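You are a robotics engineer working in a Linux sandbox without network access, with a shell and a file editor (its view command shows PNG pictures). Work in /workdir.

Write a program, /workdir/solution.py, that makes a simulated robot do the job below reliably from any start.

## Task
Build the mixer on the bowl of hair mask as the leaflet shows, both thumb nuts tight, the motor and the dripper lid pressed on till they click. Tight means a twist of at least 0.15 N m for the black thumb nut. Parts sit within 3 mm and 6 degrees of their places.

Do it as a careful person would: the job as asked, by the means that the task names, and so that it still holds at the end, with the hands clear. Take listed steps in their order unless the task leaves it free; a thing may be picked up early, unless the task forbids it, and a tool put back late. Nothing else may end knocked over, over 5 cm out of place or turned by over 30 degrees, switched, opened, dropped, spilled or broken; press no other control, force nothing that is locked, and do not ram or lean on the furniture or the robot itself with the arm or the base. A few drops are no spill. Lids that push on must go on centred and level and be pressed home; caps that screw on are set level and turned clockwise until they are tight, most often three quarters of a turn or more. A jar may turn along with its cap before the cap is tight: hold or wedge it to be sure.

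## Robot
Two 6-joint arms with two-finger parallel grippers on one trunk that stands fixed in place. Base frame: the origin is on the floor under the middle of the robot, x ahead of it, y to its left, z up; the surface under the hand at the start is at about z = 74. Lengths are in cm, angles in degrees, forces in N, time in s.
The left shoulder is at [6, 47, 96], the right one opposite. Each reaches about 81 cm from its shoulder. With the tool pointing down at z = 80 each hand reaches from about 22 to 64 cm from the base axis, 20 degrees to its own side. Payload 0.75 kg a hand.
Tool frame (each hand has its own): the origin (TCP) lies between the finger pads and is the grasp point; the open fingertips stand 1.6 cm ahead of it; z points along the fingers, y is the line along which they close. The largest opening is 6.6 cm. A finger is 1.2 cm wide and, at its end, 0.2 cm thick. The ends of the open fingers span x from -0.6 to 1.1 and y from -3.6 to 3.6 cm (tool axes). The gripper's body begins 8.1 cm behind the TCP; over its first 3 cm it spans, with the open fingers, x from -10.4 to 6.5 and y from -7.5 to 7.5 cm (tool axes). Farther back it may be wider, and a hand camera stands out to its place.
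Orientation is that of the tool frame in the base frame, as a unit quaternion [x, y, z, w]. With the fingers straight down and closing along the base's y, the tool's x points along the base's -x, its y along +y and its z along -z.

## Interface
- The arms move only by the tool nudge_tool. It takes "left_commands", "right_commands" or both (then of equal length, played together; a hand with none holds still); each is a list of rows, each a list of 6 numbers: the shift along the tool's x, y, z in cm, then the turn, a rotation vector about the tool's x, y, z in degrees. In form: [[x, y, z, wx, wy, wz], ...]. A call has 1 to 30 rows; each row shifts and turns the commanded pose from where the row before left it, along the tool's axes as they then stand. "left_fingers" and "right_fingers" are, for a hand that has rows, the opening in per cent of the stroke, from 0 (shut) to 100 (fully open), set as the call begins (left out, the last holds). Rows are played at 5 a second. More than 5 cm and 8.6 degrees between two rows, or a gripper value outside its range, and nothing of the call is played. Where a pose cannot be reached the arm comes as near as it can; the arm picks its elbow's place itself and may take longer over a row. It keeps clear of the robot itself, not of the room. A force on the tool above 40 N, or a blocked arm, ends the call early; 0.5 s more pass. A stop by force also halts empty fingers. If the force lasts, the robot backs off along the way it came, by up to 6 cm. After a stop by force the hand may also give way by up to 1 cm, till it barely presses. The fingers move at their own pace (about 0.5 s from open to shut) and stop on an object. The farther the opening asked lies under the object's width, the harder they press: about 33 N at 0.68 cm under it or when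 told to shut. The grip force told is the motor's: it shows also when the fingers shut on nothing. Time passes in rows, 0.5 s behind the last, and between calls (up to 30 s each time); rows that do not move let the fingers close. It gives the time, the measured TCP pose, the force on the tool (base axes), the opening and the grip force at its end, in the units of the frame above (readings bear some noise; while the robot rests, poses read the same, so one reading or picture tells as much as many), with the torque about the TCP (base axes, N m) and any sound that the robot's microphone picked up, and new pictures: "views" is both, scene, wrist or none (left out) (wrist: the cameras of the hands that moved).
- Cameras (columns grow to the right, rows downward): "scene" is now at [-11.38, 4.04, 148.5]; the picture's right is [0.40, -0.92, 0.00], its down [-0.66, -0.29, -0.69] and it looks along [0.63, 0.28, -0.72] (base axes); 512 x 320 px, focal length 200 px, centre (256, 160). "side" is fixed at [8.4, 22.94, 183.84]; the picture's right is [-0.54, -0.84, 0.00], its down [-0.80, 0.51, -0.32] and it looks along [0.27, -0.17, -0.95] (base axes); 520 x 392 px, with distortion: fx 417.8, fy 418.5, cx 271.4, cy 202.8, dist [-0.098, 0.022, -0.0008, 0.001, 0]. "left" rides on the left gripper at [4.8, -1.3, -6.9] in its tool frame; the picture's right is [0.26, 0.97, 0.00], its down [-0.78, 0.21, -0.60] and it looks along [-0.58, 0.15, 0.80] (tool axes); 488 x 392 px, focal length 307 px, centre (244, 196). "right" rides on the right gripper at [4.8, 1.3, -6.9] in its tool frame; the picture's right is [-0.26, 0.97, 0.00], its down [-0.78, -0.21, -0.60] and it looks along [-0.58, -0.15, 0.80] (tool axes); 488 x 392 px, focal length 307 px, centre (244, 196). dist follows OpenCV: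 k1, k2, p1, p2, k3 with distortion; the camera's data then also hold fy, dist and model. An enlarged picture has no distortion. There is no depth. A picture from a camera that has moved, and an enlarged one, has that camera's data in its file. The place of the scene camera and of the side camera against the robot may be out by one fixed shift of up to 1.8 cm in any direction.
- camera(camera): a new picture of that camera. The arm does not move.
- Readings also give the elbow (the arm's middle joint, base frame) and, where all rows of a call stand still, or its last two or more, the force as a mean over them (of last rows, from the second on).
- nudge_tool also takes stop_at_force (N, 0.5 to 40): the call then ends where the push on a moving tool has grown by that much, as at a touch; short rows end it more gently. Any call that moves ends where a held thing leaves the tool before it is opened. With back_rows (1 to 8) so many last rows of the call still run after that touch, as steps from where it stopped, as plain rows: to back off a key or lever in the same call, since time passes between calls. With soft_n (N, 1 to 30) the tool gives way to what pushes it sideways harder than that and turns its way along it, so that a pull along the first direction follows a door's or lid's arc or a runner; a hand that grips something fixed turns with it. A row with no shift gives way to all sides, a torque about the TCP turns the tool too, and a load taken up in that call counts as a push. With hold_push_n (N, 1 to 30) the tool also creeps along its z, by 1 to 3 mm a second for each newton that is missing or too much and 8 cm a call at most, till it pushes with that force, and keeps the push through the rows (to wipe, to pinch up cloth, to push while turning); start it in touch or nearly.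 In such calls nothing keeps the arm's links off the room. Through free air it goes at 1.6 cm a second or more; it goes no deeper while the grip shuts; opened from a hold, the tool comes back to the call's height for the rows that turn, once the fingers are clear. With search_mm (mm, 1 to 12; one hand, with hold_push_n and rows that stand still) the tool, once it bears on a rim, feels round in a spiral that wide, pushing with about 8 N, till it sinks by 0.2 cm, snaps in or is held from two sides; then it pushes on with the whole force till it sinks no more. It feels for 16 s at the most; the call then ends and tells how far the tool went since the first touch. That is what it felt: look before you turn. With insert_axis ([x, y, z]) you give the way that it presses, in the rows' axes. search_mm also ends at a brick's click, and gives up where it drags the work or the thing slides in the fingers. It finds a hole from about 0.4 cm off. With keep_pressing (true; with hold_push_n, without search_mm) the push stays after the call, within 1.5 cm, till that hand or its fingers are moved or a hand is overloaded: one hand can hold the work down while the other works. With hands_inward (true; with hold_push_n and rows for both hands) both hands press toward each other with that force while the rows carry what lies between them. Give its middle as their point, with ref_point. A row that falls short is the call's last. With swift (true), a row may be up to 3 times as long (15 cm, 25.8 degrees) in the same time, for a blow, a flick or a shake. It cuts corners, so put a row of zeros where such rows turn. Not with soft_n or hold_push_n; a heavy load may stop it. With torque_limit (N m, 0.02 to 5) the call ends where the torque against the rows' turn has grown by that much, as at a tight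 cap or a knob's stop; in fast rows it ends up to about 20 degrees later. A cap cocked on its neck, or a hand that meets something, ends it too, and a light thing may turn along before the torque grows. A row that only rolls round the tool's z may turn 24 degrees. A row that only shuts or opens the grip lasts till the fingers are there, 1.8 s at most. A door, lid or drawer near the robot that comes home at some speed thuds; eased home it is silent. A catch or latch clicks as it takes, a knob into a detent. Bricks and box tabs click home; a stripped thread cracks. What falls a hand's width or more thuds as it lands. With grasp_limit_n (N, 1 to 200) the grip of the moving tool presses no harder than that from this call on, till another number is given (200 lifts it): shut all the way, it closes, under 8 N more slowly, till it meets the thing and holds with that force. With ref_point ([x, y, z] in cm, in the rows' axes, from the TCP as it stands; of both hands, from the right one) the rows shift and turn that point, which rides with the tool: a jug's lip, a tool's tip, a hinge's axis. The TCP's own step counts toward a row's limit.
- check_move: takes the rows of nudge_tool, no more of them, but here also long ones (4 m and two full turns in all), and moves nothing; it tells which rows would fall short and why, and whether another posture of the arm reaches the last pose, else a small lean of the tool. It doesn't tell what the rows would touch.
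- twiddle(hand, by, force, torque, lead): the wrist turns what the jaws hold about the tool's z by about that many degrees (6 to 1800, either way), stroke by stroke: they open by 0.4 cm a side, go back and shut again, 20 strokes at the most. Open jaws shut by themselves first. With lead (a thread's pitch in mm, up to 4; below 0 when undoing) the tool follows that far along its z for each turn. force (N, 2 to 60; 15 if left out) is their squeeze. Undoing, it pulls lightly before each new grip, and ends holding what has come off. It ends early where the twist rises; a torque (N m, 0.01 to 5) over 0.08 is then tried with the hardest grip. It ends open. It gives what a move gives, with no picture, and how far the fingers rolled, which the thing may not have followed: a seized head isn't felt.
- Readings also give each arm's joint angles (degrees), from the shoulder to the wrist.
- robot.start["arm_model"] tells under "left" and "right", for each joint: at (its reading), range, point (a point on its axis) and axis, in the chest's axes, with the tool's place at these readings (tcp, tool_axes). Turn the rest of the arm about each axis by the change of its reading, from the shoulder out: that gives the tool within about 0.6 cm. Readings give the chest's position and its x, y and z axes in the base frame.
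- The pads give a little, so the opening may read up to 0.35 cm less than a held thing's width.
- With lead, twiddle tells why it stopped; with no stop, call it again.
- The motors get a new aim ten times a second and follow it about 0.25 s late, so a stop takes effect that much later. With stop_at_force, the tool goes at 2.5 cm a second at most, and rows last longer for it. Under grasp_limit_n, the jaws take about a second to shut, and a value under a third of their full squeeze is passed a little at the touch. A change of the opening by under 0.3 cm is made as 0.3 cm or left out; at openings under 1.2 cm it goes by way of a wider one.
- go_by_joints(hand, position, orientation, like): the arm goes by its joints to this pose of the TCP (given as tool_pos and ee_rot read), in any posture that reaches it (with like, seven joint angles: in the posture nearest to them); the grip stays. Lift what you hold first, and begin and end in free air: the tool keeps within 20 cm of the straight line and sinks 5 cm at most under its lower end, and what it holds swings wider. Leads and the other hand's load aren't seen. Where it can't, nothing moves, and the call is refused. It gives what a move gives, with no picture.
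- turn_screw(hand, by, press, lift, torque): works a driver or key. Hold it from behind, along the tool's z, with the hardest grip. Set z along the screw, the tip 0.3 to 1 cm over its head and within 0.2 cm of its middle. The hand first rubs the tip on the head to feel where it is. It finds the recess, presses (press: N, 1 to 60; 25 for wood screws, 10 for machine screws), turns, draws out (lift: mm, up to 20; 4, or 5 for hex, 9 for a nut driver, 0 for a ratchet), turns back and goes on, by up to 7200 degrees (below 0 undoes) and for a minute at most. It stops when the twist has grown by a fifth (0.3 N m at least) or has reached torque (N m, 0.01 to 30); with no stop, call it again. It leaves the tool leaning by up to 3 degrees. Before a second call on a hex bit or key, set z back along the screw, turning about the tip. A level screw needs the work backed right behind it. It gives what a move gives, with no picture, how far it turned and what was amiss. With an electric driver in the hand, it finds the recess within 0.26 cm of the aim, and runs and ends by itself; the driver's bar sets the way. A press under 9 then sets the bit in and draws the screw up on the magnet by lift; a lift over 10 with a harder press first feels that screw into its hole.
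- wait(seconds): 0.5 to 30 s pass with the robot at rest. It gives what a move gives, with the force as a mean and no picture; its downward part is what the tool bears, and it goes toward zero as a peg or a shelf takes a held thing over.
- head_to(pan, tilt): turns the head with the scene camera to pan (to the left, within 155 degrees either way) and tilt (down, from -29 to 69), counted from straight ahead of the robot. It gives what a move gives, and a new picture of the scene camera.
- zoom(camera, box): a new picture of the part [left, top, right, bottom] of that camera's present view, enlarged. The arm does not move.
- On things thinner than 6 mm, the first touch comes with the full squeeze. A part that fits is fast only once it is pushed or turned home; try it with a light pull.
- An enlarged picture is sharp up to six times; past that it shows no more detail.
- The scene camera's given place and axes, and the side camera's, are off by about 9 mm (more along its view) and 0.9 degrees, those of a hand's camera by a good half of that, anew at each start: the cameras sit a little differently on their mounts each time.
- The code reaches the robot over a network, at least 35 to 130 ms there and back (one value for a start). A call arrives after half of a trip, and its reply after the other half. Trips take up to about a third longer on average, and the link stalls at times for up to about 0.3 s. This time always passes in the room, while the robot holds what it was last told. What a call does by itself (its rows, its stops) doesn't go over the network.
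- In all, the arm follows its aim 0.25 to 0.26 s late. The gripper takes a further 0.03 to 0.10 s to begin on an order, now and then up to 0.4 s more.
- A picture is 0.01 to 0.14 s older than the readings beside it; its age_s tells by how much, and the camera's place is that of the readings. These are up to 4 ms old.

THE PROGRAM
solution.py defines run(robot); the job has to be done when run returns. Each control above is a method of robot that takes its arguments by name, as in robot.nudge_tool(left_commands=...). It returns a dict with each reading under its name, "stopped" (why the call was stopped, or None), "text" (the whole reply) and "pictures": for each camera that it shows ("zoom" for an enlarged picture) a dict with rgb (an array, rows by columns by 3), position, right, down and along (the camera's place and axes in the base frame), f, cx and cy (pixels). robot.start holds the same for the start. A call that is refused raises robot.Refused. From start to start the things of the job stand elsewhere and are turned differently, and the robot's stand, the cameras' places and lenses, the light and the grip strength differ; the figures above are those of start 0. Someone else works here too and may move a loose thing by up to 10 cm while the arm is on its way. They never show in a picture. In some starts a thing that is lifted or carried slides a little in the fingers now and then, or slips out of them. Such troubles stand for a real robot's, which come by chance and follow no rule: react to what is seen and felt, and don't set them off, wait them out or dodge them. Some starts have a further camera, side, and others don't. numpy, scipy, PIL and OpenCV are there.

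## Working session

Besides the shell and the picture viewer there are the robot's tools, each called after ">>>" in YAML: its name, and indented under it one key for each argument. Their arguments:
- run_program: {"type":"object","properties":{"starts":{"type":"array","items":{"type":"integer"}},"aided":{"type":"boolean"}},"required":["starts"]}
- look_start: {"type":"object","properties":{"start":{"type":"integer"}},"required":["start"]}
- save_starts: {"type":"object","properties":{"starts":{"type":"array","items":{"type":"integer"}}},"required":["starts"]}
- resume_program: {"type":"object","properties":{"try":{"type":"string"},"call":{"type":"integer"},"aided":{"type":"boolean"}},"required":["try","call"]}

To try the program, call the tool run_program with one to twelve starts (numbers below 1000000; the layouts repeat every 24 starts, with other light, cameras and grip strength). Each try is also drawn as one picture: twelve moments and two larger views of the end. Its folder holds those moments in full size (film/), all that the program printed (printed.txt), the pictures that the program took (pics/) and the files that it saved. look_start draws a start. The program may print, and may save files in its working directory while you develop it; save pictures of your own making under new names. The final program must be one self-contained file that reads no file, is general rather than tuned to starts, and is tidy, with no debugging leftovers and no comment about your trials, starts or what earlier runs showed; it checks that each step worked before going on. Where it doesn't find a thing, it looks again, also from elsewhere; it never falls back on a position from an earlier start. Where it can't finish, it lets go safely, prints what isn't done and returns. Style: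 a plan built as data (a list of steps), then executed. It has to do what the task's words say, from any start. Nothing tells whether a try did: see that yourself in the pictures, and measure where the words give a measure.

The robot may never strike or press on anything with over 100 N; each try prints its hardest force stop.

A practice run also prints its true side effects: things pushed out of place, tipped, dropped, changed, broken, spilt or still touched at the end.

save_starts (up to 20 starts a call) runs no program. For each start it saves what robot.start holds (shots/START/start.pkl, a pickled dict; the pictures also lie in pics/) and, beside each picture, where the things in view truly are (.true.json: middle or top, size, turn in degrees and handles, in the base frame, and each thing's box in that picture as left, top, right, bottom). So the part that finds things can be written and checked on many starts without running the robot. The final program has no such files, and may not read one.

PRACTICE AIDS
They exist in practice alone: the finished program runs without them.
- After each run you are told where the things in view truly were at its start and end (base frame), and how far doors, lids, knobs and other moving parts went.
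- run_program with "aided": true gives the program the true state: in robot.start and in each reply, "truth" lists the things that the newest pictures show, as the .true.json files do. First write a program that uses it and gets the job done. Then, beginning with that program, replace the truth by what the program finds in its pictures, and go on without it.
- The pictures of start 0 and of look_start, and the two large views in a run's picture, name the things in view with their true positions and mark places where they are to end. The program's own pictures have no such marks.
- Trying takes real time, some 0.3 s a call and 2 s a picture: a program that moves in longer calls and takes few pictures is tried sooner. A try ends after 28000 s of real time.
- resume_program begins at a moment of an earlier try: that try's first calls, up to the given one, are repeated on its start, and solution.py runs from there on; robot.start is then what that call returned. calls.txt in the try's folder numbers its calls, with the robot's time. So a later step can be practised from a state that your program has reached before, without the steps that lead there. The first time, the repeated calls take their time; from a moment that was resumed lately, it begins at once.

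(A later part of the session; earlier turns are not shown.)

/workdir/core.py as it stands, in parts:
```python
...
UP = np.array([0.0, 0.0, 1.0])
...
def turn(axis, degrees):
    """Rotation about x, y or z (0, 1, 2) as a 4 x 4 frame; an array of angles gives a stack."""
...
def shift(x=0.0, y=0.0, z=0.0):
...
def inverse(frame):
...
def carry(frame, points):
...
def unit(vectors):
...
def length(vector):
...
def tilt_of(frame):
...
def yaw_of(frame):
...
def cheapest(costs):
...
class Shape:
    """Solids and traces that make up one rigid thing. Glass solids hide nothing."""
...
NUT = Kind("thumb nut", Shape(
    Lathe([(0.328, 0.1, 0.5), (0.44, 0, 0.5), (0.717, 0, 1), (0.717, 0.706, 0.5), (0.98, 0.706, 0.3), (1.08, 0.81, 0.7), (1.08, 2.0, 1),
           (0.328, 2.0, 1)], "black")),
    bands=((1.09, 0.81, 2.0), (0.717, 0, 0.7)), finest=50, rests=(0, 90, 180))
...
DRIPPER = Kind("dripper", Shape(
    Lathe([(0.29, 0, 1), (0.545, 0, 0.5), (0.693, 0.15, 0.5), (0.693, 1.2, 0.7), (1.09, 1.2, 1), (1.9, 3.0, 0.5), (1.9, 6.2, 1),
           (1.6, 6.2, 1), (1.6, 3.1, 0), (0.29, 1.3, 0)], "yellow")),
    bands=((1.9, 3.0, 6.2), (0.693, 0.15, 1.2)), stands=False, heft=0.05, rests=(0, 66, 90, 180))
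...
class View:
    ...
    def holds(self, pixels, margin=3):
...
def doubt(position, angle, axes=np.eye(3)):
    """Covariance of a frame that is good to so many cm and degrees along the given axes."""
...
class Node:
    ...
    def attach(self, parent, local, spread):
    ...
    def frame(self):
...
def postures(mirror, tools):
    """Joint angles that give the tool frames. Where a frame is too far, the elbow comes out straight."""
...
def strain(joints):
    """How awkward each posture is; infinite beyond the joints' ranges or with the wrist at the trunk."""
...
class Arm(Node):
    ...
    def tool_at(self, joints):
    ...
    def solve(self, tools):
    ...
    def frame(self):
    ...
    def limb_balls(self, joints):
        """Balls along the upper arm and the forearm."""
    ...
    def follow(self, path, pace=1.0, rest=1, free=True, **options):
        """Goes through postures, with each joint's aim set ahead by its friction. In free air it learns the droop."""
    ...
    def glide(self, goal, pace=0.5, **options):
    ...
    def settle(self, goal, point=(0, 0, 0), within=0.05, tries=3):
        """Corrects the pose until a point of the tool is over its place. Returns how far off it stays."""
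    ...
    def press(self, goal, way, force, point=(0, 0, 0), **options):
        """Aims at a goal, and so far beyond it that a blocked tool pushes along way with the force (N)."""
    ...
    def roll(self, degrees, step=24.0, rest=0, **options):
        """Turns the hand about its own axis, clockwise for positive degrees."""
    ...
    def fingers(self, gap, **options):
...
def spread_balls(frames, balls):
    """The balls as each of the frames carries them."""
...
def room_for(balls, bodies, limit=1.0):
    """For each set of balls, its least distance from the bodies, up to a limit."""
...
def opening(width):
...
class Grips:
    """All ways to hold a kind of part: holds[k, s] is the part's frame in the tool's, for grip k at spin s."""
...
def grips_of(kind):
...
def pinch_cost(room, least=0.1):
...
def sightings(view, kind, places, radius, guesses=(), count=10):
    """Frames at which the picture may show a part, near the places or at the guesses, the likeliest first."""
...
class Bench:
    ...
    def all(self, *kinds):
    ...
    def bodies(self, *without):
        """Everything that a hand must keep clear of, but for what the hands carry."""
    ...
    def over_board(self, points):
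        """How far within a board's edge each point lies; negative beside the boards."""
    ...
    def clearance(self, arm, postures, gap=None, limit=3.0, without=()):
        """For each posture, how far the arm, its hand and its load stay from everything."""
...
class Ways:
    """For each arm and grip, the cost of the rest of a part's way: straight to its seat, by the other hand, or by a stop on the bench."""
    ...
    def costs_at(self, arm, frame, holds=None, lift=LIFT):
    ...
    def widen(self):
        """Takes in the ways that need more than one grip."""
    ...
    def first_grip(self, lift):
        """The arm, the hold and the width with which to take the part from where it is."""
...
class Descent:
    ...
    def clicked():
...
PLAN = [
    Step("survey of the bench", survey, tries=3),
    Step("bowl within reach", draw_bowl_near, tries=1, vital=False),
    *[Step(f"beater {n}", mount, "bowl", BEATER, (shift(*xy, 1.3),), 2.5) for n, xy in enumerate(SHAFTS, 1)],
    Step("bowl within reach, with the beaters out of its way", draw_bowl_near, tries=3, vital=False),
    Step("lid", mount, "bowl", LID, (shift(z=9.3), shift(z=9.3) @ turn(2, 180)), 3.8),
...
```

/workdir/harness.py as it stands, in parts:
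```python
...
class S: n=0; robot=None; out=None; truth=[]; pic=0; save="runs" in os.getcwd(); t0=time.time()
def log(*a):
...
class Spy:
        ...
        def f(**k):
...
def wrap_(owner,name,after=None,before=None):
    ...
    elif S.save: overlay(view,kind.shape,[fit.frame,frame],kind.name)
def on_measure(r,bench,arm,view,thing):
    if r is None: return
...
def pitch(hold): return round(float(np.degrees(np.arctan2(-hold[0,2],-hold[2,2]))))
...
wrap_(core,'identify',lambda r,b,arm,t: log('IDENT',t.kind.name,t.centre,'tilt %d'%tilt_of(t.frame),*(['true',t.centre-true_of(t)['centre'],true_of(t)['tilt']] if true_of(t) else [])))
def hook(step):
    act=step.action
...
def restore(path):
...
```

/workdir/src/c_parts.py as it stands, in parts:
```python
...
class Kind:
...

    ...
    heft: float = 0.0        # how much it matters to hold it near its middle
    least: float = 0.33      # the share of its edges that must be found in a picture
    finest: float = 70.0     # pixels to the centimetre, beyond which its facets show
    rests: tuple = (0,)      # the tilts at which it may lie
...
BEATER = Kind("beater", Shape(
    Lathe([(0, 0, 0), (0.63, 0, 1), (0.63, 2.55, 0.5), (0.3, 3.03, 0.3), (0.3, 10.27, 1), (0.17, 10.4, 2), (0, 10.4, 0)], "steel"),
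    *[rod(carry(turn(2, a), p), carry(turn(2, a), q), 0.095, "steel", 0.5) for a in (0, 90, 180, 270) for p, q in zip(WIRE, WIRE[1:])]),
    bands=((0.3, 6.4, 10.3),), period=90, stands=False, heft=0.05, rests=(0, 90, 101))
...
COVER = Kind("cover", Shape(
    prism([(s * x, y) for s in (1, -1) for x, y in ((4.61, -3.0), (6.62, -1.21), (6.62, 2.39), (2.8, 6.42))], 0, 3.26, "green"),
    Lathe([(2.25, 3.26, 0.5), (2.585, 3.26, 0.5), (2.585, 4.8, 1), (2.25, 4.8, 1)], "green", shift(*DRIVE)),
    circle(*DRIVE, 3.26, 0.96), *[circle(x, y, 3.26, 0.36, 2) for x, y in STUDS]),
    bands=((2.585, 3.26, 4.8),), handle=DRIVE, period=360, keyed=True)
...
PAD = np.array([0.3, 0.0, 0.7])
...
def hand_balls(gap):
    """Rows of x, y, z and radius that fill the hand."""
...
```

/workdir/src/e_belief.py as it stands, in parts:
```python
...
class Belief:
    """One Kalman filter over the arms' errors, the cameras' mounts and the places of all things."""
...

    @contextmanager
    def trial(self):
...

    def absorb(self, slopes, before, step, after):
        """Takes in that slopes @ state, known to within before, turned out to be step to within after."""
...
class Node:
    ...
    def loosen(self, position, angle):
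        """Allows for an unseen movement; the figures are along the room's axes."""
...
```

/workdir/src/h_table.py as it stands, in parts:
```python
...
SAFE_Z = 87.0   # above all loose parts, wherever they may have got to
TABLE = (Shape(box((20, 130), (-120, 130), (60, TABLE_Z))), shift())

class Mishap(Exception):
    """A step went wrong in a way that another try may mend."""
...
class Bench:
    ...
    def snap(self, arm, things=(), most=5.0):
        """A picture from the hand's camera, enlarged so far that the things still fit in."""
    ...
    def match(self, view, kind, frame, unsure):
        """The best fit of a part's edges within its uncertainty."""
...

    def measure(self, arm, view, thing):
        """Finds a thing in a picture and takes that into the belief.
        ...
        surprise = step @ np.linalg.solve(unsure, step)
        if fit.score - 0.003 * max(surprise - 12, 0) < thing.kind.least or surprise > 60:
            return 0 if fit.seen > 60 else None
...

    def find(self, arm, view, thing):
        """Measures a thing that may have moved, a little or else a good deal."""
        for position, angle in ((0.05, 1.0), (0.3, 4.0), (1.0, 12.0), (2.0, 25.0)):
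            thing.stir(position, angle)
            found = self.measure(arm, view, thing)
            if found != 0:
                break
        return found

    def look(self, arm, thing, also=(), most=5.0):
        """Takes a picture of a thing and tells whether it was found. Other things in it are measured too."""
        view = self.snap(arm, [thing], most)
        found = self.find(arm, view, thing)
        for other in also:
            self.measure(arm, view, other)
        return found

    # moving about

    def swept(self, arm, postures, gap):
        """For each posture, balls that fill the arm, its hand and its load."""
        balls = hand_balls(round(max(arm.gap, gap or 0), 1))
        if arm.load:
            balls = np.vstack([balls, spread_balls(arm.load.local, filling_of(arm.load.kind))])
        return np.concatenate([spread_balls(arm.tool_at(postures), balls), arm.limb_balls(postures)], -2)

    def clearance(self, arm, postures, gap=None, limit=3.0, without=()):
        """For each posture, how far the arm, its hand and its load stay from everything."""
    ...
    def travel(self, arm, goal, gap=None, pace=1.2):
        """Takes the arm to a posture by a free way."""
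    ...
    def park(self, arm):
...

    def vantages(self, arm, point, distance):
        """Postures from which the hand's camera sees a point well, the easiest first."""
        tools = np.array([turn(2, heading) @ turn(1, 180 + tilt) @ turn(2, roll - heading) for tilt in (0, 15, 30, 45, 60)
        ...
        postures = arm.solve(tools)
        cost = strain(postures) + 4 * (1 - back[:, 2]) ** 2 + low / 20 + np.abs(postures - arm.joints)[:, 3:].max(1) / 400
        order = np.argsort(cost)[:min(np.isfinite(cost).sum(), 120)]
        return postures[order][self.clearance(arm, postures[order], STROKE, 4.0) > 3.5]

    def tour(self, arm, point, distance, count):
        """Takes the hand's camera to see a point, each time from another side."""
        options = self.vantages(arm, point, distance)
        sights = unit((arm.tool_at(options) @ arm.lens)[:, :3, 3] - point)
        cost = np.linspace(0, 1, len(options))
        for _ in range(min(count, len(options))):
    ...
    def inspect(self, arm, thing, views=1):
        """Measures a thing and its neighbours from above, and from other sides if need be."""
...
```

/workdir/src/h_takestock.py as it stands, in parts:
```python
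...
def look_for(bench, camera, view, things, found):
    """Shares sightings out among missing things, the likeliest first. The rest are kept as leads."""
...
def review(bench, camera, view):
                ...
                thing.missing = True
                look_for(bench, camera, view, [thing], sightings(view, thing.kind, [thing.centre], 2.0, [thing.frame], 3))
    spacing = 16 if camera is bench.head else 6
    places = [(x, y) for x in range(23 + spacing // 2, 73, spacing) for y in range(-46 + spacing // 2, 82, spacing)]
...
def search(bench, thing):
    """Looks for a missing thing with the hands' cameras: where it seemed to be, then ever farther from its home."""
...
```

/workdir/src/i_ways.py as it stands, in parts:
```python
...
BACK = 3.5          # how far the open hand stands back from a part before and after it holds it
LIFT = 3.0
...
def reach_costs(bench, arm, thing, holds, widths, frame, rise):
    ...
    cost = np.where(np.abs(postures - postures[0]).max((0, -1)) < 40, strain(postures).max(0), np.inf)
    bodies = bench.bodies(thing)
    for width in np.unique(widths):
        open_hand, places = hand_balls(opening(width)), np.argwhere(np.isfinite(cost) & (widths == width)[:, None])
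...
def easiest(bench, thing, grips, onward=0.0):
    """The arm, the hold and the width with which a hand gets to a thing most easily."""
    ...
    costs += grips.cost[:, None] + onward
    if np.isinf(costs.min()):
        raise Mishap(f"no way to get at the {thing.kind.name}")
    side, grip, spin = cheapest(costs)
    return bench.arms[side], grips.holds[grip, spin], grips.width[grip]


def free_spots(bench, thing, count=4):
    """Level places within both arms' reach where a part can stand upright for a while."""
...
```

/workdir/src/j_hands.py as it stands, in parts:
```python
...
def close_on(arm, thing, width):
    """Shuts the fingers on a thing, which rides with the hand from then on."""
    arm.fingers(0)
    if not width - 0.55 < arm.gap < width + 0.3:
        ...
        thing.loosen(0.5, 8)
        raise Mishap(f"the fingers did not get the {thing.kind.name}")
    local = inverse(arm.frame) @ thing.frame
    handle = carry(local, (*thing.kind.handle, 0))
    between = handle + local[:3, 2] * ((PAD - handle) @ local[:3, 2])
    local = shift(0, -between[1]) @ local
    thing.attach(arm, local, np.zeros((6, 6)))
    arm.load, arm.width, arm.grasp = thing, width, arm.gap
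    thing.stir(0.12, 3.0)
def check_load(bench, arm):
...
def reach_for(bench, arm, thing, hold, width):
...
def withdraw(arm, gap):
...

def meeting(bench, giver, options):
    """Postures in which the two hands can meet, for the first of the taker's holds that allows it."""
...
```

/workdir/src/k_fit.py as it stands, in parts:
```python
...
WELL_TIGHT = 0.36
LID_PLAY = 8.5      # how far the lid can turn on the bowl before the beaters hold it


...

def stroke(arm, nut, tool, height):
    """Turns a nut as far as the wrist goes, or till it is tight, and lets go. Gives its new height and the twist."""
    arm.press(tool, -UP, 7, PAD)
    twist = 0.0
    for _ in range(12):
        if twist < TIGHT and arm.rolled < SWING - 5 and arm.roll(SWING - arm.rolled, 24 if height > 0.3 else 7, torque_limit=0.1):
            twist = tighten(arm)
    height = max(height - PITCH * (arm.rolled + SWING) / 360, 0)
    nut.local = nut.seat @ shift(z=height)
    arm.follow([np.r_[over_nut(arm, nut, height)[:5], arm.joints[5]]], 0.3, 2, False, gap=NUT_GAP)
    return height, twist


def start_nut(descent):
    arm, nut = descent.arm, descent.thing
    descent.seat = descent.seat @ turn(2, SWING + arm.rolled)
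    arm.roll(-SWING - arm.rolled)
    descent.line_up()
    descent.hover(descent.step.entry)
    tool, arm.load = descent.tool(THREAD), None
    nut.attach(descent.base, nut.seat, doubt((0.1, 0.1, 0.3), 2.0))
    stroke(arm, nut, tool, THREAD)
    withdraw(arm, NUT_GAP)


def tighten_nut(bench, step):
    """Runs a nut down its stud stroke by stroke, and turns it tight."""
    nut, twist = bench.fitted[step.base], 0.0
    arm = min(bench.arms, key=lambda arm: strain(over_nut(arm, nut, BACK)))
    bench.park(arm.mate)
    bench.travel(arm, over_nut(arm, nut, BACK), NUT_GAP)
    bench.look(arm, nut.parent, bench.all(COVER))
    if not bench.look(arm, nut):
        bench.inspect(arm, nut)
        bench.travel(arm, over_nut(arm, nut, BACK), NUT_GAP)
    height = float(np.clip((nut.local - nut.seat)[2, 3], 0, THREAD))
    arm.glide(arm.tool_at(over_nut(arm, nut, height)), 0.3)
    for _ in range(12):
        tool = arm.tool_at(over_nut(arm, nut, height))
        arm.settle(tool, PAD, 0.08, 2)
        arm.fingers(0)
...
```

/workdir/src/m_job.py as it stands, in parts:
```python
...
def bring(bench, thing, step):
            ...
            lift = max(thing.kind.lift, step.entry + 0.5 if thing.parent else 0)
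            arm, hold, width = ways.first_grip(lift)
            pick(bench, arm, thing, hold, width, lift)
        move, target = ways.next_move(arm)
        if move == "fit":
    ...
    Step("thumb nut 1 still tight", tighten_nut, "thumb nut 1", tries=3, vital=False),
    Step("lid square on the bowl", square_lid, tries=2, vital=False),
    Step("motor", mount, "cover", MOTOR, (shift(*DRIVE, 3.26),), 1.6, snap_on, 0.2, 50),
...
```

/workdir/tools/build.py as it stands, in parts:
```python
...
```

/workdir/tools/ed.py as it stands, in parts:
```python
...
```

```bash
cd /workdir && cat > /tmp/b.py <<'E'
import sys; sys.path.insert(0,'/workdir')
from harness import *
b=restore('/workdir/runs/040_start26/ck/thumb nut 1 tight.pkl')
t=[t for t in b.all(NUT) if t.parent is None][0]; st=[s for s in PLAN if s.name=='thumb nut 2'][0]
print([ (x.frame[:3,3],yaw_of(x.frame)) for x in b.boards], b.over_board(np.array([[54.38,-0.46,75]])))
g=grips_of(NUT); print([(pitch(h[0]),w) for h,w in zip(g.holds,g.width)])
for yaw in range(0,360,45):
    F=turn(2,yaw)@turn(1,88); F=shift(54.38,-0.46,75.1)@shift(*-carry(F,NUT.shape.centre))@F; t.attach(None,F,doubt(.1,1.))
    W=Ways(b,t,st); W.widen()
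    for arm in b.arms:
        c=W.costs_at(arm,F).min(1); print(yaw,arm.side,'take',sorted({pitch(g.holds[k,0]) for k in np.flatnonzero(np.isfinite(c))}),'with rest',np.min(c+W.rest[arm]))
print('spots',[(f[:3,3],o) for f,o in W.spots])
for arm in b.arms: print(arm.side,[(pitch(h[0]),round(r,1)) for h,r in zip(g.holds,W.rest[arm])])
b=restore('/workdir/runs/040_start24/ck/motor clicked.pkl'); t=b.all(DRIPPER)[0]; st=[s for s in PLAN if s.name=='dripper'][0]
W=Ways(b,t,st); arm,hold,w=W.first_grip(3); q=arm.solve(np.array([t.frame@inverse(hold)@shift(z=-1.8),t.frame@inverse(hold)])); print(arm.side,pitch(hold),q,strain(q),b.clearance(arm,q,without=[t]), room_for(arm.limb_balls(q),b.bodies(t),5.))
E
python3 /tmp/b.py
```

```text
[(array([ 45.69, -14.83,  74.  ]), -91.18579683211976), (array([43.52, 45.24, 73.98]), -81.79047998214729)] [-1.04]
[(-165, np.float64(2.18)), (-165, np.float64(2.18)), (-165, np.float64(2.18)), (-150, np.float64(2.18)), (-150, np.float64(2.18)), (-150, np.float64(2.18)), (-135, np.float64(2.18)), (-135, np.float64(2.18)), (-120, np.float64(2.18)), (-120, np.float64(2.18)), (-120, np.float64(2.18)), (-105, np.float64(2.18)), (-105, np.float64(2.18)), (-105, np.float64(2.18)), (-90, np.float64(2.18)), (-90, np.float64(2.18)), (-90, np.float64(2.18)), (-75, np.float64(2.18)), (-75, np.float64(2.18)), (-75, np.float64(2.18)), (-60, np.float64(2.18)), (-60, np.float64(2.18)), (-60, np.float64(2.18)), (-45, np.float64(2.18)), (-45, np.float64(2.18)), (-30, np.float64(2.18)), (-30, np.float64(2.18)), (-30, np.float64(2.18)), (-15, np.float64(2.18)), (-15, np.float64(2.18)), (-15, np.float64(2.18)), (0, np.float64(2.18)), (0, np.float64(2.18)), (0, np.float64(2.18)), (15, np.float64(2.18)), (15, np.float64(2.18)), (15, np.float64(2.18)), (30, np.float64(2.18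)), (30, np.float64(2.18)), (30, np.float64(2.18)), (45, np.float64(2.18)), (45, np.float64(2.18)), (60, np.float64(2.18)), (60, np.float64(2.18)), (60, np.float64(2.18)), (75, np.float64(2.18)), (75, np.float64(2.18)), (75, np.float64(2.18)), (90, np.float64(2.18)), (90, np.float64(2.18)), (90, np.float64(2.18)), (105, np.float64(2.18)), (105, np.float64(2.18)), (105, np.float64(2.18)), (120, np.float64(2.18)), (120, np.float64(2.18)), (120, np.float64(2.18)), (135, np.float64(2.18)), (135, np.float64(2.18)), (150, np.float64(2.18)), (150, np.float64(2.18)), (150, np.float64(2.18)), (165, np.float64(2.18)), (165, np.float64(2.18)), (165, np.float64(2.18)), (180, np.float64(2.18)), (180, np.float64(2.18)), (180, np.float64(2.18)), (180, np.float64(1.434))]
0 left take [] with rest inf
0 right take [] with rest inf
45 left take [] with rest inf
45 right take [-135, -120, 120] with rest 9.53605574661724
90 left take [] with rest inf
90 right take [] with rest inf
135 left take [] with rest inf
135 right take [] with rest inf
180 left take [] with rest inf
180 right take [] with rest inf
225 left take [] with rest inf
225 right take [-60, -45, 45] with rest 11.996260705129021
270 left take [] with rest inf
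270 right take [] with rest inf
315 left take [] with rest inf
315 right take [] with rest inf
spots [(array([30.,  4., 74.]), np.float64(7.783928380522038)), (array([33.,  1., 74.]), np.float64(7.785704442576145)), (array([33. , -3.5, 74.8]), np.float64(7.785180457893121)), (array([37.5,  1. , 74. ]), np.float64(8.417108767396565))]
left [(-165, np.float64(13.7)), (-165, np.float64(13.7)), (-165, np.float64(13.9)), (-150, np.float64(14.7)), (-150, np.float64(14.4)), (-150, np.float64(14.3)), (-135, np.float64(14.7)), (-135, np.float64(14.6)), (-120, np.float64(15.0)), (-120, np.float64(14.7)), (-120, np.float64(14.7)), (-105, np.float64(15.1)), (-105, np.float64(14.9)), (-105, np.float64(14.8)), (-90, np.float64(14.0)), (-90, np.float64(14.3)), (-90, np.float64(13.8)), (-75, np.float64(14.0)), (-75, np.float64(13.5)), (-75, np.float64(13.5)), (-60, np.float64(13.5)), (-60, np.float64(13.5)), (-60, np.float64(13.2)), (-45, np.float64(13.3)), (-45, np.float64(13.2)), (-30, np.float64(9.1)), (-30, np.float64(9.1)), (-30, np.float64(9.1)), (-15, np.float64(8.1)), (-15, np.float64(8.1)), (-15, np.float64(8.3)), (0, np.float64(0.3)), (0, np.float64(0.5)), (0, np.float64(0.3)), (15, np.float64(8.1)), (15, np.float64(8.1)), (15, np.float64(8.3)), (30, np.float64(8.5)), (30, np.float64(8.4)), (30, np.float64(8.4)), (45, np.float64(13.3)), (45, np.float64(13.2)), (60, np.float64(13.5)), (60, np.float64(13.3)), (60, np.float64(13.2)), (75, np.float64(13.7)), (75, np.float64(13.4)), (75, np.float64(13.3)), (90, np.float64(13.8)), (90, np.float64(13.8)), (90, np.float64(13.4)), (105, np.float64(15.2)), (105, np.float64(14.9)), (105, np.float64(14.8)), (120, np.float64(15.2)), (120, np.float64(14.9)), (120, np.float64(14.7)), (135, np.float64(14.7)), (135, np.float64(14.6)), (150, np.float64(14.7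)), (150, np.float64(14.6)), (150, np.float64(14.7)), (165, np.float64(14.0)), (165, np.float64(13.9)), (165, np.float64(14.6)), (180, np.float64(13.6)), (180, np.float64(13.8)), (180, np.float64(13.6)), (180, np.float64(13.5))]
right [(-165, np.float64(6.9)), (-165, np.float64(6.9)), (-165, np.float64(6.9)), (-150, np.float64(6.9)), (-150, np.float64(6.9)), (-150, np.float64(6.9)), (-135, np.float64(7.0)), (-135, np.float64(6.9)), (-120, np.float64(7.2)), (-120, np.float64(7.1)), (-120, np.float64(7.0)), (-105, np.float64(7.3)), (-105, np.float64(7.2)), (-105, np.float64(7.1)), (-90, np.float64(7.3)), (-90, np.float64(7.1)), (-90, np.float64(7.3)), (-75, np.float64(20.7)), (-75, np.float64(20.4)), (-75, np.float64(20.4)), (-60, np.float64(20.4)), (-60, np.float64(20.4)), (-60, np.float64(20.2)), (-45, np.float64(8.4)), (-45, np.float64(8.2)), (-30, np.float64(8.2)), (-30, np.float64(8.2)), (-30, np.float64(8.3)), (-15, np.float64(8.1)), (-15, np.float64(8.1)), (-15, np.float64(8.3)), (0, np.float64(8.1)), (0, np.float64(8.2)), (0, np.float64(8.1)), (15, np.float64(8.1)), (15, np.float64(8.1)), (15, np.float64(8.3)), (30, np.float64(8.3)), (30, np.float64(8.2)), (30, np.float64(8.2)), (45, np.float64(8.5)), (45, np.float64(8.3)), (60, np.float64(20.4)), (60, np.float64(9.4)), (60, np.float64(8.6)), (75, np.float64(20.6)), (75, np.float64(20.3)), (75, np.float64(20.2)), (90, np.float64(7.6)), (90, np.float64(7.3)), (90, np.float64(7.9)), (105, np.float64(7.4)), (105, np.float64(7.1)), (105, np.float64(7.1)), (120, np.float64(7.5)), (120, np.float64(7.2)), (120, np.float64(7.0)), (135, np.float64(7.1)), (135, np.float64(7.0)), (150, np.float64(7.0)), (150, np.float64(6.9)), (150, np.float64(7.0)), (165, np.float64(6.9)), (165, np.float64(6.9)), (165, np.float64(6.9)), (180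, np.float64(6.8)), (180, np.float64(6.9)), (180, np.float64(6.9)), (180, np.float64(6.7))]
left 30 [[40.46 59.08 45.35  2.04 46.37 -2.51]
 [40.53 63.6  39.36  1.9  47.84 -2.28]] [0.02 0.73] [ 0.78 -0.31] [ 0.78 -0.31]
```

```bash
cd /workdir && for s in 28 31; do grep -e "roll" -e "tighten at" -e "STEP thumb" -e "press" -e heard -e "STEP motor" -e "STEP dripper" runs/040_start$s/log.txt | sed -e "s/('b nut', \[[0-9.]*, [0-9.]*, /(/g" -e "s/('l lid', \[[^]]*\]/L/" | cut -c1-110 | awk '/tighten at/{printf "%s/%s ",$4,$6; next}{print}' | grep -v "press 7" ; done
```

```text
 532 STEP thumb nut 1
 589   roll 312 at 155 T -0.01 F 8 L, 79.0, 0) (88.1], -165.0, 0)
 594 STEP thumb nut 1 tight
 604   roll 312 at 155 T 0.02 F 9 L, 80.0, 0) (88.0], -116.0, 0)
 611   roll 312 at 156 T -0.02 F 6 L, 81.0, 0) (88.0], -67.0, 0)
 618   roll 312 at 156 T 0.03 F 8 L, 80.0, 0) (87.9], -18.0, 0)
 625   roll 312 at 156 T 0.04 F 6 L, 80.0, 0) (87.8], 32.0, 0)
 633   roll 312 at 156 T 0.03 F 6 L, 80.0, 0) (87.7], 80.0, 0)
 641   roll 312 at 143 T -0.08 F 3 L, 81.0, 0) (87.6], 141.0, 0)
145/0.12 147/0.23 150/0.30 153/0.28 156/0.28 158/0.30 162/0.32  653 STEP thumb nut 2
 707   roll 313 at 155 T 0.04 F 13 L, 74.0, 0) (88.1], -41.0, 0) (87.6], 128.0, 0)
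 712 STEP thumb nut 2 tight
 722   roll 312 at 156 T 0.03 F 10 L, 73.0, 0) (88.0], 6.0, 0) (87.6], 127.0, 0)
 729   roll 312 at 155 T 0.03 F 8 L, 72.0, 0) (88.0], 56.0, 0) (87.6], 126.0, 0)
 734   roll 312 at 155 T -0.01 F 6 L, 72.0, 0) (87.9], 106.0, 0) (87.6], 127.0, 0)
 740   roll 312 at 155 T 0.04 F 7 L, 72.0, 0) (87.8], 154.0, 0) (87.6], 127.0, 0)
 748   roll 312 at 156 T 0.05 F 13 L, 72.0, 0) (87.7], -157.0, 0) (87.6], 127.0, 0)
 754   roll 312 at 144 T -0.04 F 0 L, 73.0, 0) (87.6], -98.0, 0) (87.6], 127.0, 0)
145/0.23 148/0.29 151/0.29 154/0.34 156/0.35 159/0.34 164/0.14 166/0.18  767 STEP thumb nut 1 still tight
 777   roll 312 at -154 T -0.27 F -0 L, 70.0, 0) (87.6], -109.0, 0) (87.6], 123.0, 0)
-153/0.13 -151/0.26 -148/0.31 -146/0.31 -143/0.30 -139/0.25 -136/0.30  804 STEP motor
 853   press 10 F [6.4, -3.8, 16.8] at [-0.06  0.    0.08  0.04  0.04 -0.23]
 854   press 15 F [8.5, -5.7, 21.7] at [-0.06  0.    0.08 -0.1  -0.03 -0.11]
 855   press 19 F [5.4, -3.8, 25.5] at [-0.07  0.02  0.07 -0.14 -0.14 -0.22]
 856    ! nudge_tool  ['heard: snap']
 856   press 23 F [9.0, -5.8, 29.9] at [-0.08  0.03 -0.01 -0.14 -0.14 -0.21]
 861 STEP motor clicked
 861 STEP dripper
 916 STEP dripper lid
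 969   press 10 F [12.3, -8.2, 16.2] at [-0.09  0.05  0.04  0.68 -0.53 -0.36]
 970   press 15 F [-3.3, 1.0, 17.6] at [-0.12  0.09  0.04  1.06 -0.62 -0.53]
 971   press 19 F [1.8, -1.6, 21.6] at [-0.2   0.18  0.02  1.38 -0.57 -0.68]
 972    ! nudge_tool  ['heard: snap']
 972   press 23 F [3.4, -2.5, 25.6] at [-0.25  0.23 -0.09  1.56 -0.26 -0.64]
 977 STEP dripper lid clicked
 483 STEP thumb nut 1
 537   roll 311 at 156 T 0.01 F 14 L, 66.0, 0) (88.1], 69.0, 0)
 542 STEP thumb nut 1 tight
 550   roll 312 at 156 T 0.07 F 15 L, 65.0, 0) (88.1], 117.0, 0)
 557   roll 312 at 156 T 0.06 F 10 L, 65.0, 0) (88.0], 165.0, 0)
 564   roll 312 at 155 T 0.05 F 14 L, 66.0, 0) (87.9], -146.0, 0)
 570   roll 312 at 156 T 0.04 F 8 L, 65.0, 0) (87.8], -99.0, 0)
 577   roll 312 at 156 T 0.04 F 7 L, 64.0, 0) (87.7], -50.0, 0)
 584   roll 312 at 155 T 0.15 F 12 L, 65.0, 0) (87.6], 1.0, 0)
 591   roll 312 at -153 T -0.14 F 3 L, 68.0, 0) (87.6], -1.0, 0)
-152/0.17 -149/0.17 -147/0.20 -144/0.28 -141/0.32 -138/0.33 -136/0.36  603 STEP thumb nut 2
 662   roll 311 at 155 T 0.04 F 9 L, 60.0, 0) (88.1], -27.0, 0) (87.6], -18.0, 0)
 667 STEP thumb nut 2 tight
 676   roll 312 at 155 T 0.00 F 9 L, 59.0, 0) (88.0], 24.0, 0) (87.6], -19.0, 0)
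 683   roll 312 at 156 T 0.00 F 5 L, 58.0, 0) (88.0], 70.0, 0) (87.6], -20.0, 0)
 689   roll 312 at 156 T 0.04 F 8 L, 58.0, 0) (87.9], 119.0, 0) (87.6], -20.0, 0)
 695   roll 312 at 156 T 0.02 F 7 L, 58.0, 0) (87.8], 169.0, 0) (87.6], -20.0, 0)
 702   roll 312 at 156 T 0.00 F 8 L, 57.0, 0) (87.7], -144.0, 0) (87.6], -20.0, 0)
 709   roll 312 at 148 T -0.06 F -0 L, 58.0, 0) (87.6], -84.0, 0) (87.6], -20.0, 0)
149/0.16 152/0.26 155/0.28 158/0.30 161/0.32 163/0.31 166/0.37  721 STEP thumb nut 1 still tight
 731   roll 312 at -154 T -0.28 F 1 L, 58.0, 0) (87.6], -91.0, 0) (87.6], -17.0, 0)
-153/0.16 -151/0.19 -148/0.25 -145/0.18 -142/0.26 -139/0.34 -136/0.34 -134/0.39  759 STEP motor
 806   press 10 F [8.2, -5.3, 18.1] at [-0.02  0.02  0.11 -0.31 -0.42  0.18]
 807   press 15 F [-1.3, 1.4, 19.2] at [-0.03  0.02  0.11 -0.31 -0.42  0.18]
 808   press 19 F [-0.2, 0.0, 23.3] at [-0.04  0.03  0.1  -0.17 -0.33  0.17]
 809   press 23 F [-4.7, 3.4, 24.5] at [-0.07  0.04  0.09 -0.17 -0.33  0.17]
 810    ! nudge_tool  ['heard: snap']
 810   press 26 F [-1.8, 1.2, 27.4] at [-0.01  0.05  0.01 -0.25 -0.2   0.17]
 815 STEP motor clicked
 815 STEP dripper
 880 STEP dripper lid
 908   press 10 F [-8.6, 9.6, 12.4] at [-0.08 -0.04 -0.02 -1.53  1.05  0.72]
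 909   press 15 F [-6.4, 8.2, 16.7] at [-0.1   0.   -0.04 -2.12  1.35  0.92]
 910    ! nudge_tool  ['heard: snap']
 910   press 19 F [16.3, -9.0, 27.5] at [-0.14  0.02 -0.13 -2.39  1.75  1.14]
 915 STEP dripper lid clicked
```

```bash
cd /workdir && python3 - <<'E'
import sys; sys.path.insert(0,'tools')
from ed import *
edit('src/c_parts.py',("""    least: float = 0.33      # the share of its edges that must be found in a picture
""",""))
between('src/e_belief.py','    @contextmanager','    def absorb','''    def state(self):
        return self.cov.copy(), [dict(vars(node)) for node in self.nodes]

    def go_back(self, state):
        """Returns to a state. The robot must have rested since."""
        self.cov = state[0]
        for node, figures in zip(self.nodes, state[1]):
            vars(node).update(figures)

    @contextmanager
    def trial(self):
        """Whatever is taken in within this block is forgotten afterwards."""
        before = self.state()
        yield
        self.go_back(before)

''')
edit('src/h_table.py',
("def measure(self, arm, view, thing):","def measure(self, arm, view, thing, least=0.33):"),
("< thing.kind.least or","< least or"),
("TABLE = (Shape(","STIRS = ((0.05, 1.0), (0.3, 4.0), (1.0, 12.0), (2.2, 28.0))\nTABLE = (Shape("),
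("""    def vantages(self, arm, point, distance):
        \"\"\"Postures from which the hand's camera sees a point well, the easiest first.\"\"\"""",
"""    def vantages(self, arm, point, distance, elevation=90):
        \"\"\"Postures from which the hand's camera sees a point from about an elevation, the easiest first.\"\"\""""),
("""        cost = strain(postures) + 4 * (1 - back[:, 2]) ** 2 + low / 20 + np.abs(postures - arm.joints)[:, 3:].max(1) / 400
""","""        cost = strain(postures) + low / 20 + np.abs(postures - arm.joints)[:, 3:].max(1) / 400
        cost += (360 / elevation * (np.sin(np.radians(elevation)) - back[:, 2])) ** 2 / 4
"""),
("def tour(self, arm, point, distance, count):","def tour(self, arm, point, distance, count, elevation=90):"),
("options = self.vantages(arm, point, distance)\n","options = self.vantages(arm, point, distance, elevation)\n"),
("cost = np.linspace(0, 1, len(options))","cost = np.linspace(0, 90 / elevation, len(options))"))
between('src/h_table.py','    def find(self','    # moving about','''    def find(self, arm, view, thing):
        """Measures a thing that may have moved, a little or else a good deal. The farther, the better it has to match."""
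        thing.stir(*STIRS[0])
        outcomes = [(0, self.belief.state())]
        for level, stir in enumerate(STIRS):
            with self.belief.trial():
                if level:
                    thing.stir(*stir)
                score = self.measure(arm, view, thing, 0.21 + 0.055 * level)
                if score is None and len(outcomes) == 1:
                    return None
                if score:
                    outcomes.append((score - 0.055 * level, self.belief.state()))
            if score and score > 0.42:
                break
        score, state = max(outcomes, key=lambda outcome: outcome[0])
        self.belief.go_back(state)
        return score

    def look(self, arm, thing, kin=(), most=5.0):
        """Takes a picture of a thing and gives what find gives. Its kin are measured too, and may vouch for it."""
        view = self.snap(arm, [thing], most)
        found = self.find(arm, view, thing)
        vouched = [self.measure(arm, view, other) for other in kin]
        return found or (None if any(vouched) else found)

''')
edit('src/h_takestock.py',
("""                look_for(bench, camera, view, [thing], sightings(view, thing.kind, [thing.centre], 2.0, [thing.frame], 3))
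""","""                found = sightings(view, thing.kind, [thing.centre], 2.0, [thing.frame], 3)
                look_for(bench, camera, view, [thing], found)
                thing.missing &= all(seen.score < 0.16 for seen in found)
"""))
edit('src/i_ways.py',
("""    bodies = bench.bodies(thing)
    for width""","""    bodies, within = bench.bodies(thing), np.isfinite(cost)
    cost[within] += pinch_cost(room_for(arm.limb_balls(postures[0][within])[:, 7:], bodies, 1.5), 0.5) - 0.2
    for width"""),
("""def free_spots(""","""def rough_grips(thing):
    \"\"\"Grips with level fingers round the middle of a thing, however it lies; they may turn it as they shut.\"\"\"
    tools = np.array([turn(2, np.arange(0, 360, 15)) @ turn(1, 180 + tilt) for tilt in range(-60, 61, 15)]).reshape(-1, 4, 4)
    tools[:, :3, 3] = thing.centre - tools[:, :3, :3] @ (PAD + (0, 0, 0.4))
    holds = inverse(tools) @ thing.frame
    widths = np.array([np.ceil(5 * np.ptp(carry(hold, thing.kind.shape.hull)[:, 1])) / 5 for hold in holds])
    room = np.array([room_for(spread_balls(tool, hand_balls(opening(width))), [thing.body]) for tool, width in zip(tools, widths)])
    return Grips(holds[:, None], widths, 2 * widths + pinch_cost(room))


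def free_spots("""),
("""        \"\"\"The arm, the hold and the width with which to take the part from where it is.\"\"\"""","""        \"\"\"The arm, the hold and the width with which to take the part from where it is, if there are any.\"\"\""""),
("""        if np.isinf(costs.min()):
            raise Mishap(f"no way to take the {self.thing.kind.name}")
        side, grip, spin = cheapest(costs)
        return self.bench.arms[side], self.grips.holds[grip, spin], self.grips.width[grip]
""","""        side, grip, spin = cheapest(costs)
        return (self.bench.arms[side], self.grips.holds[grip, spin], self.grips.width[grip]) if np.isfinite(costs.min()) else None
"""))
edit('src/j_hands.py',
("""def meeting(bench""","""def fetch_nearer(bench, thing):
    \"\"\"Takes a part that no good grip gets at in any way at all, and lays it where the hands have more choice.\"\"\"
    arm, hold, width = easiest(bench, thing, rough_grips(thing))
    reach_for(bench, arm, thing, hold, width)
    arm.fingers(0)
    if arm.gap > 0.3:
        take_on(arm, thing, width)
        arm.glide(shift(z=LIFT) @ arm.frame, 0.4, free=False)
        put_down(bench, arm)
    else:
        withdraw(arm, opening(width))
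    search(bench, thing)


def meeting(bench"""),
("""        raise Mishap(f"the fingers did not get the {thing.kind.name}")
    local =""","""        raise Mishap(f"the fingers did not get the {thing.kind.name}")
    take_on(arm, thing, width)


def take_on(arm, thing, width):
    \"\"\"Notes that the pads have centred a thing, which rides with the hand from now on.\"\"\"
    local ="""),
("""    \"\"\"Shuts the fingers on a thing, which rides with the hand from then on.\"\"\"
""",""),
("arm.load, arm.width, arm.grasp = thing, width, arm.gap","arm.load, arm.width = thing, width"))
edit('src/m_job.py',
("""            arm, hold, width = ways.first_grip(lift)
            pick(bench, arm, thing, hold, width, lift)
""","""            grip = ways.first_grip(lift)
            if grip is None:
                fetch_nearer(bench, thing)
                continue
            arm, hold, width = grip
            pick(bench, arm, thing, hold, width, lift)
"""),
("""Step("lid square on the bowl", square_lid, tries=2, vital=False),""","""Step("lid square on the bowl", square_lid, "cover", tries=2, vital=False),"""),
("""5.6),
]""","""5.6),
    Step("lid still square", square_lid, "motor", tries=2, vital=False),
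]"""))
between('src/k_fit.py','def stroke(',None,'''def stroke(arm, nut, tool, height):
    """Turns a nut as far as the wrist goes, or till it is tight. Gives its new height and the twist."""
    arm.press(tool, -UP, 7, PAD)
    twist = 0.0
    for _ in range(12):
        if twist < TIGHT and arm.rolled < SWING - 5 and arm.roll(SWING - arm.rolled, 24 if height > 0.3 else 7, torque_limit=0.1):
            twist = tighten(arm)
    return max(height - PITCH * (arm.rolled + SWING) / 360, 0), twist


def leave_nut(arm, nut, height):
    nut.local = nut.seat @ shift(z=height)
    arm.follow([np.r_[over_nut(arm, nut, height)[:5], arm.joints[5]]], 0.3, 2, False, gap=NUT_GAP)


def start_nut(descent):
    """Sets a nut on its stud, gives it a first turn, and lets go only if it is seen to be on the stud."""
    bench, arm, nut = descent.bench, descent.arm, descent.thing
    descent.seat = descent.seat @ turn(2, SWING + arm.rolled)
    arm.roll(-SWING - arm.rolled)
    descent.line_up()
    descent.sink(THREAD - 0.1)
    height, _ = stroke(arm, nut, descent.tool(THREAD), THREAD)
    check_load(bench, arm)
    bench.look(arm, descent.base, bench.all(COVER))
    if seat_error(nut, descent.base.frame @ nut.seat)[0] > 0.22:
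        arm.glide(shift(z=2) @ arm.frame, 0.2, free=False)
        raise Mishap("the thumb nut has missed its stud")
    arm.load = None
    nut.attach(descent.base, nut.seat, doubt((0.1, 0.1, 0.3), 2.0))
    leave_nut(arm, nut, height)
    withdraw(arm, NUT_GAP)


def tighten_nut(bench, step):
    """Runs a nut down its stud stroke by stroke, and turns it tight."""
    nut, twist = bench.fitted[step.base], 0.0
    arm = min(bench.arms, key=lambda arm: strain(over_nut(arm, nut, BACK)))
    bench.park(arm.mate)
    bench.travel(arm, over_nut(arm, nut, BACK), NUT_GAP)
    bench.look(arm, nut.parent, bench.all(COVER))
    if not bench.look(arm, nut):
        bench.inspect(arm, nut)
        bench.travel(arm, over_nut(arm, nut, BACK), NUT_GAP)
    height = float(np.clip((nut.local - nut.seat)[2, 3], 0, THREAD))
    arm.glide(arm.tool_at(over_nut(arm, nut, height)), 0.3)
    for _ in range(12):
        tool = arm.tool_at(over_nut(arm, nut, height))
        arm.settle(tool, PAD, 0.08, 2)
        arm.fingers(0)
        if not 1.6 < arm.gap < 2.5:
            break
        height, twist = stroke(arm, nut, tool, height)
        leave_nut(arm, nut, height)
        if twist >= TIGHT:
            break
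        arm.roll(-SWING - arm.rolled)
    withdraw(arm, NUT_GAP)
    nut.loosen((0.02, 0.02, 0.3), 0.1)
    nut.parent.loosen((0.1, 0.1, 0.01), (0.1, 0.1, 4))
    check_seat(bench, arm, nut)
    if twist < TIGHT:
        raise Mishap("the thumb nut does not get tight")


def lid_askew(bench):
    """How far the lid is turned on the bowl. The bowl's own turn shows in the beaters' hubs, through the glass."""
    bowl, lid, arm = bench.bowl, bench.fitted["lid"], bench.left
    bench.inspect(arm, bench.fitted["cover"])
    slip = np.zeros(Belief.SIZE)
    slip[bowl.slot][5], slip[lid.slot][5] = 2.5, -2.5
    bench.belief.cov += np.outer(slip, slip)
    for _ in bench.tour(arm, carry(bowl.frame, 3 * UP), 26, 2, 22):
        bench.look(arm, lid, [bench.fitted["cover"]])
        view = bench.snap(arm, bench.all(BEATER))
        for beater in bench.all(BEATER):
            beater.attach(bowl, shift(*beater.seat[:3, 3]) @ turn(2, yaw_of(beater.local)), doubt(0.02, (2, 2, 30)))
            bench.measure(arm, view, beater, 0.28)
    return yaw_of(inverse(lid.seat) @ lid.local)


def square_lid(bench, step):
    """Tightening drags the lid round on the bowl; takes what stands on it and turns it back."""
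    lid, handle = bench.fitted["lid"], bench.fitted[step.base]
    for attempt in range(4):
        if abs(lid_askew(bench)) < (2.5 if handle.kind is COVER and attempt < 2 else 4):
            return
        if attempt < 3:
            arm, hold, width = easiest(bench, handle, grips_of(handle.kind))
            reach_for(bench, arm, handle, hold, width)
            arm.fingers(0)
            goal = bench.bowl.frame @ lid.seat @ inverse(lid.frame) @ arm.frame
            arm.glide(goal, 0.1, free=False)
            arm.settle(goal, PAD, 0.08, 1)
            withdraw(arm, opening(width))
            lid.attach(bench.bowl, lid.seat, doubt((0.15, 0.15, 0.05), (0.3, 0.3, 3.0)))
    raise Mishap("the lid stays askew")


''')
edit('src/k_fit.py',("LID_PLAY = 8.5      # how far the lid can turn on the bowl before the beaters hold it\n",""))
edit('harness.py',("def on_measure(r,bench,arm,view,thing):","def on_measure(r,bench,arm,view,thing,*a):"),
("def hook(step):","""def yaws(): return [(t['name'],t['yaw']) for t in S.truth if t['name'] in('mixer bowl','bowl lid')]
wrap_(core,'lid_askew',lambda r,b: log('ASKEW %.1f bowl %.1f lid %.1f'%(r,yaw_of(b.bowl.frame),yaw_of(b.fitted['lid'].frame)),yaws()))
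wrap_(core,'fetch_nearer',before=lambda b,t: log('FETCH NEARER',t.kind.name))
wrap_(core,'seat_error',lambda r,t,seat: log('  nut off',np.array(r)) if t.kind is NUT and t.parent in t.belief.nodes[:6] and r[1]<1 else 0)
def hook(step):"""))
E
python3 tools/build.py; cat > /tmp/b.py <<'E'
import sys; sys.path.insert(0,'/workdir')
from harness import *
S.out=sys.stdout
b=restore('/workdir/runs/040_start26/ck/thumb nut 1 tight.pkl')
t=[t for t in b.all(NUT) if t.parent is None][0]; st=[s for s in PLAN if s.name=='thumb nut 2'][0]
for yaw in range(0,180,30):
    F=turn(2,yaw)@turn(1,88); F=shift(54.38,-0.46,75.1)@shift(*-carry(F,NUT.shape.centre))@F; t.attach(None,F,doubt(.1,1.))
    try: a,h,w=easiest(b,t,rough_grips(t)); print(yaw,a.side,w,tilt_of(F@inverse(h)))
    except Mishap as e: print(yaw,e)
b=restore('/workdir/runs/040_start24/ck/motor clicked.pkl'); t=b.all(DRIPPER)[0]; st=[s for s in PLAN if s.name=='dripper'][0]
W=Ways(b,t,st); arm,hold,w=W.first_grip(3); q=arm.solve(np.array([t.frame@inverse(hold)@shift(z=-1.8),t.frame@inverse(hold)])); print(arm.side,pitch(hold),strain(q),b.clearance(arm,q,without=[t]))
for s in (24,28,31):
    b=restore(f'/workdir/runs/040_start{s}/ck/motor clicked.pkl'); arm=b.left; p=carry(b.bowl.frame,3*UP)
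    b.travel=lambda a,j,g: print('  ',j.round(),'elev %.0f dist %.0f'%(np.degrees(np.arcsin(unit((a.tool_at(j)@a.lens)[:3,3]-p)[2])),length((a.tool_at(j)@a.lens)[:3,3]-p)),(a.tool_at(j)@a.lens)[:3,3])
    print(s,p); list(b.tour(arm,p,26,2,22)); list(b.tour(arm,p,26,2))
E
python3 /tmp/b.py
```

```text
0 no way to get at the thumb nut
30 no way to get at the thumb nut
60 no way to get at the thumb nut
90 no way to get at the thumb nut
120 no way to get at the thumb nut
150 no way to get at the thumb nut
left 30 [0.08 0.99] [2.67 1.69]
24 [47.52 18.11 77.06]
   [-31.  18. 120.  46.  87. -81.] elev 22 dist 43 [31.67 54.53 93.17]
   [   8.   22.   98.   33.   62. -126.] elev 38 dist 26 [50.13 38.71 93.27]
   [37. 21. 84. -1. 76. 11.] elev 67 dist 26 [ 37.9   20.69 101.08]
   [ 26.  43.  48.   5. 103. -60.] elev 67 dist 26 [ 51.25  27.72 100.92]
28 [49.19 15.36 77.04]
   [  -6.   24.  102.   47.   70. -125.] elev 23 dist 34 [45.85 46.35 90.23]
   [ 31.   5. 124.  18.  24. -50.] elev 37 dist 26 [34.6  29.98 92.82]
   [ 17.  45.  52.  24.  98. -47.] elev 53 dist 26 [50.61 30.93 97.81]
   [ 64.  39.  71. -44.  88. -22.] elev 52 dist 26 [33.58 11.99 97.56]
31 [49.84 18.3  77.04]
   [  -9.   26.  100.   44.   73. -125.] elev 23 dist 34 [46.48 49.34 90.3 ]
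   [ 26.   3. 127.  23.  25. -58.] elev 37 dist 26 [35.25 32.9  92.85]
   [ 48.  22.  88. -15.  61.  80.] elev 55 dist 26 [36.82 11.25 98.4 ]
   [  0.  29. 101.  63.  72.  22.] elev 51 dist 26 [47.24 34.39 97.52]
```

```bash
cd /workdir && python3 - <<'E'
import sys; sys.path.insert(0,'tools')
from ed import *
edit('src/i_ways.py',
("""    tools[:, :3, 3] = thing.centre - tools[:, :3, :3] @ (PAD + (0, 0, 0.4))
""","""    tools = np.concatenate([shift(*thing.centre) @ tools @ shift(*-PAD - (0, 0, depth)) for depth in (0, 0.4, 0.7)])
"""),
("2 * widths + pinch_cost(room))","2 * widths + holds[:, 2, :] @ np.r_[thing.kind.shape.centre, 1] + pinch_cost(room))"))
E
python3 tools/build.py; python3 /tmp/b.py | head -6; free -m
```

```text
0 no way to get at the thumb nut
30 no way to get at the thumb nut
60 no way to get at the thumb nut
90 no way to get at the thumb nut
120 no way to get at the thumb nut
150 no way to get at the thumb nut
               total        used        free      shared  buff/cache   available
Mem:            3984         376        3513          13         331        3608
Swap:              0           0           0
```

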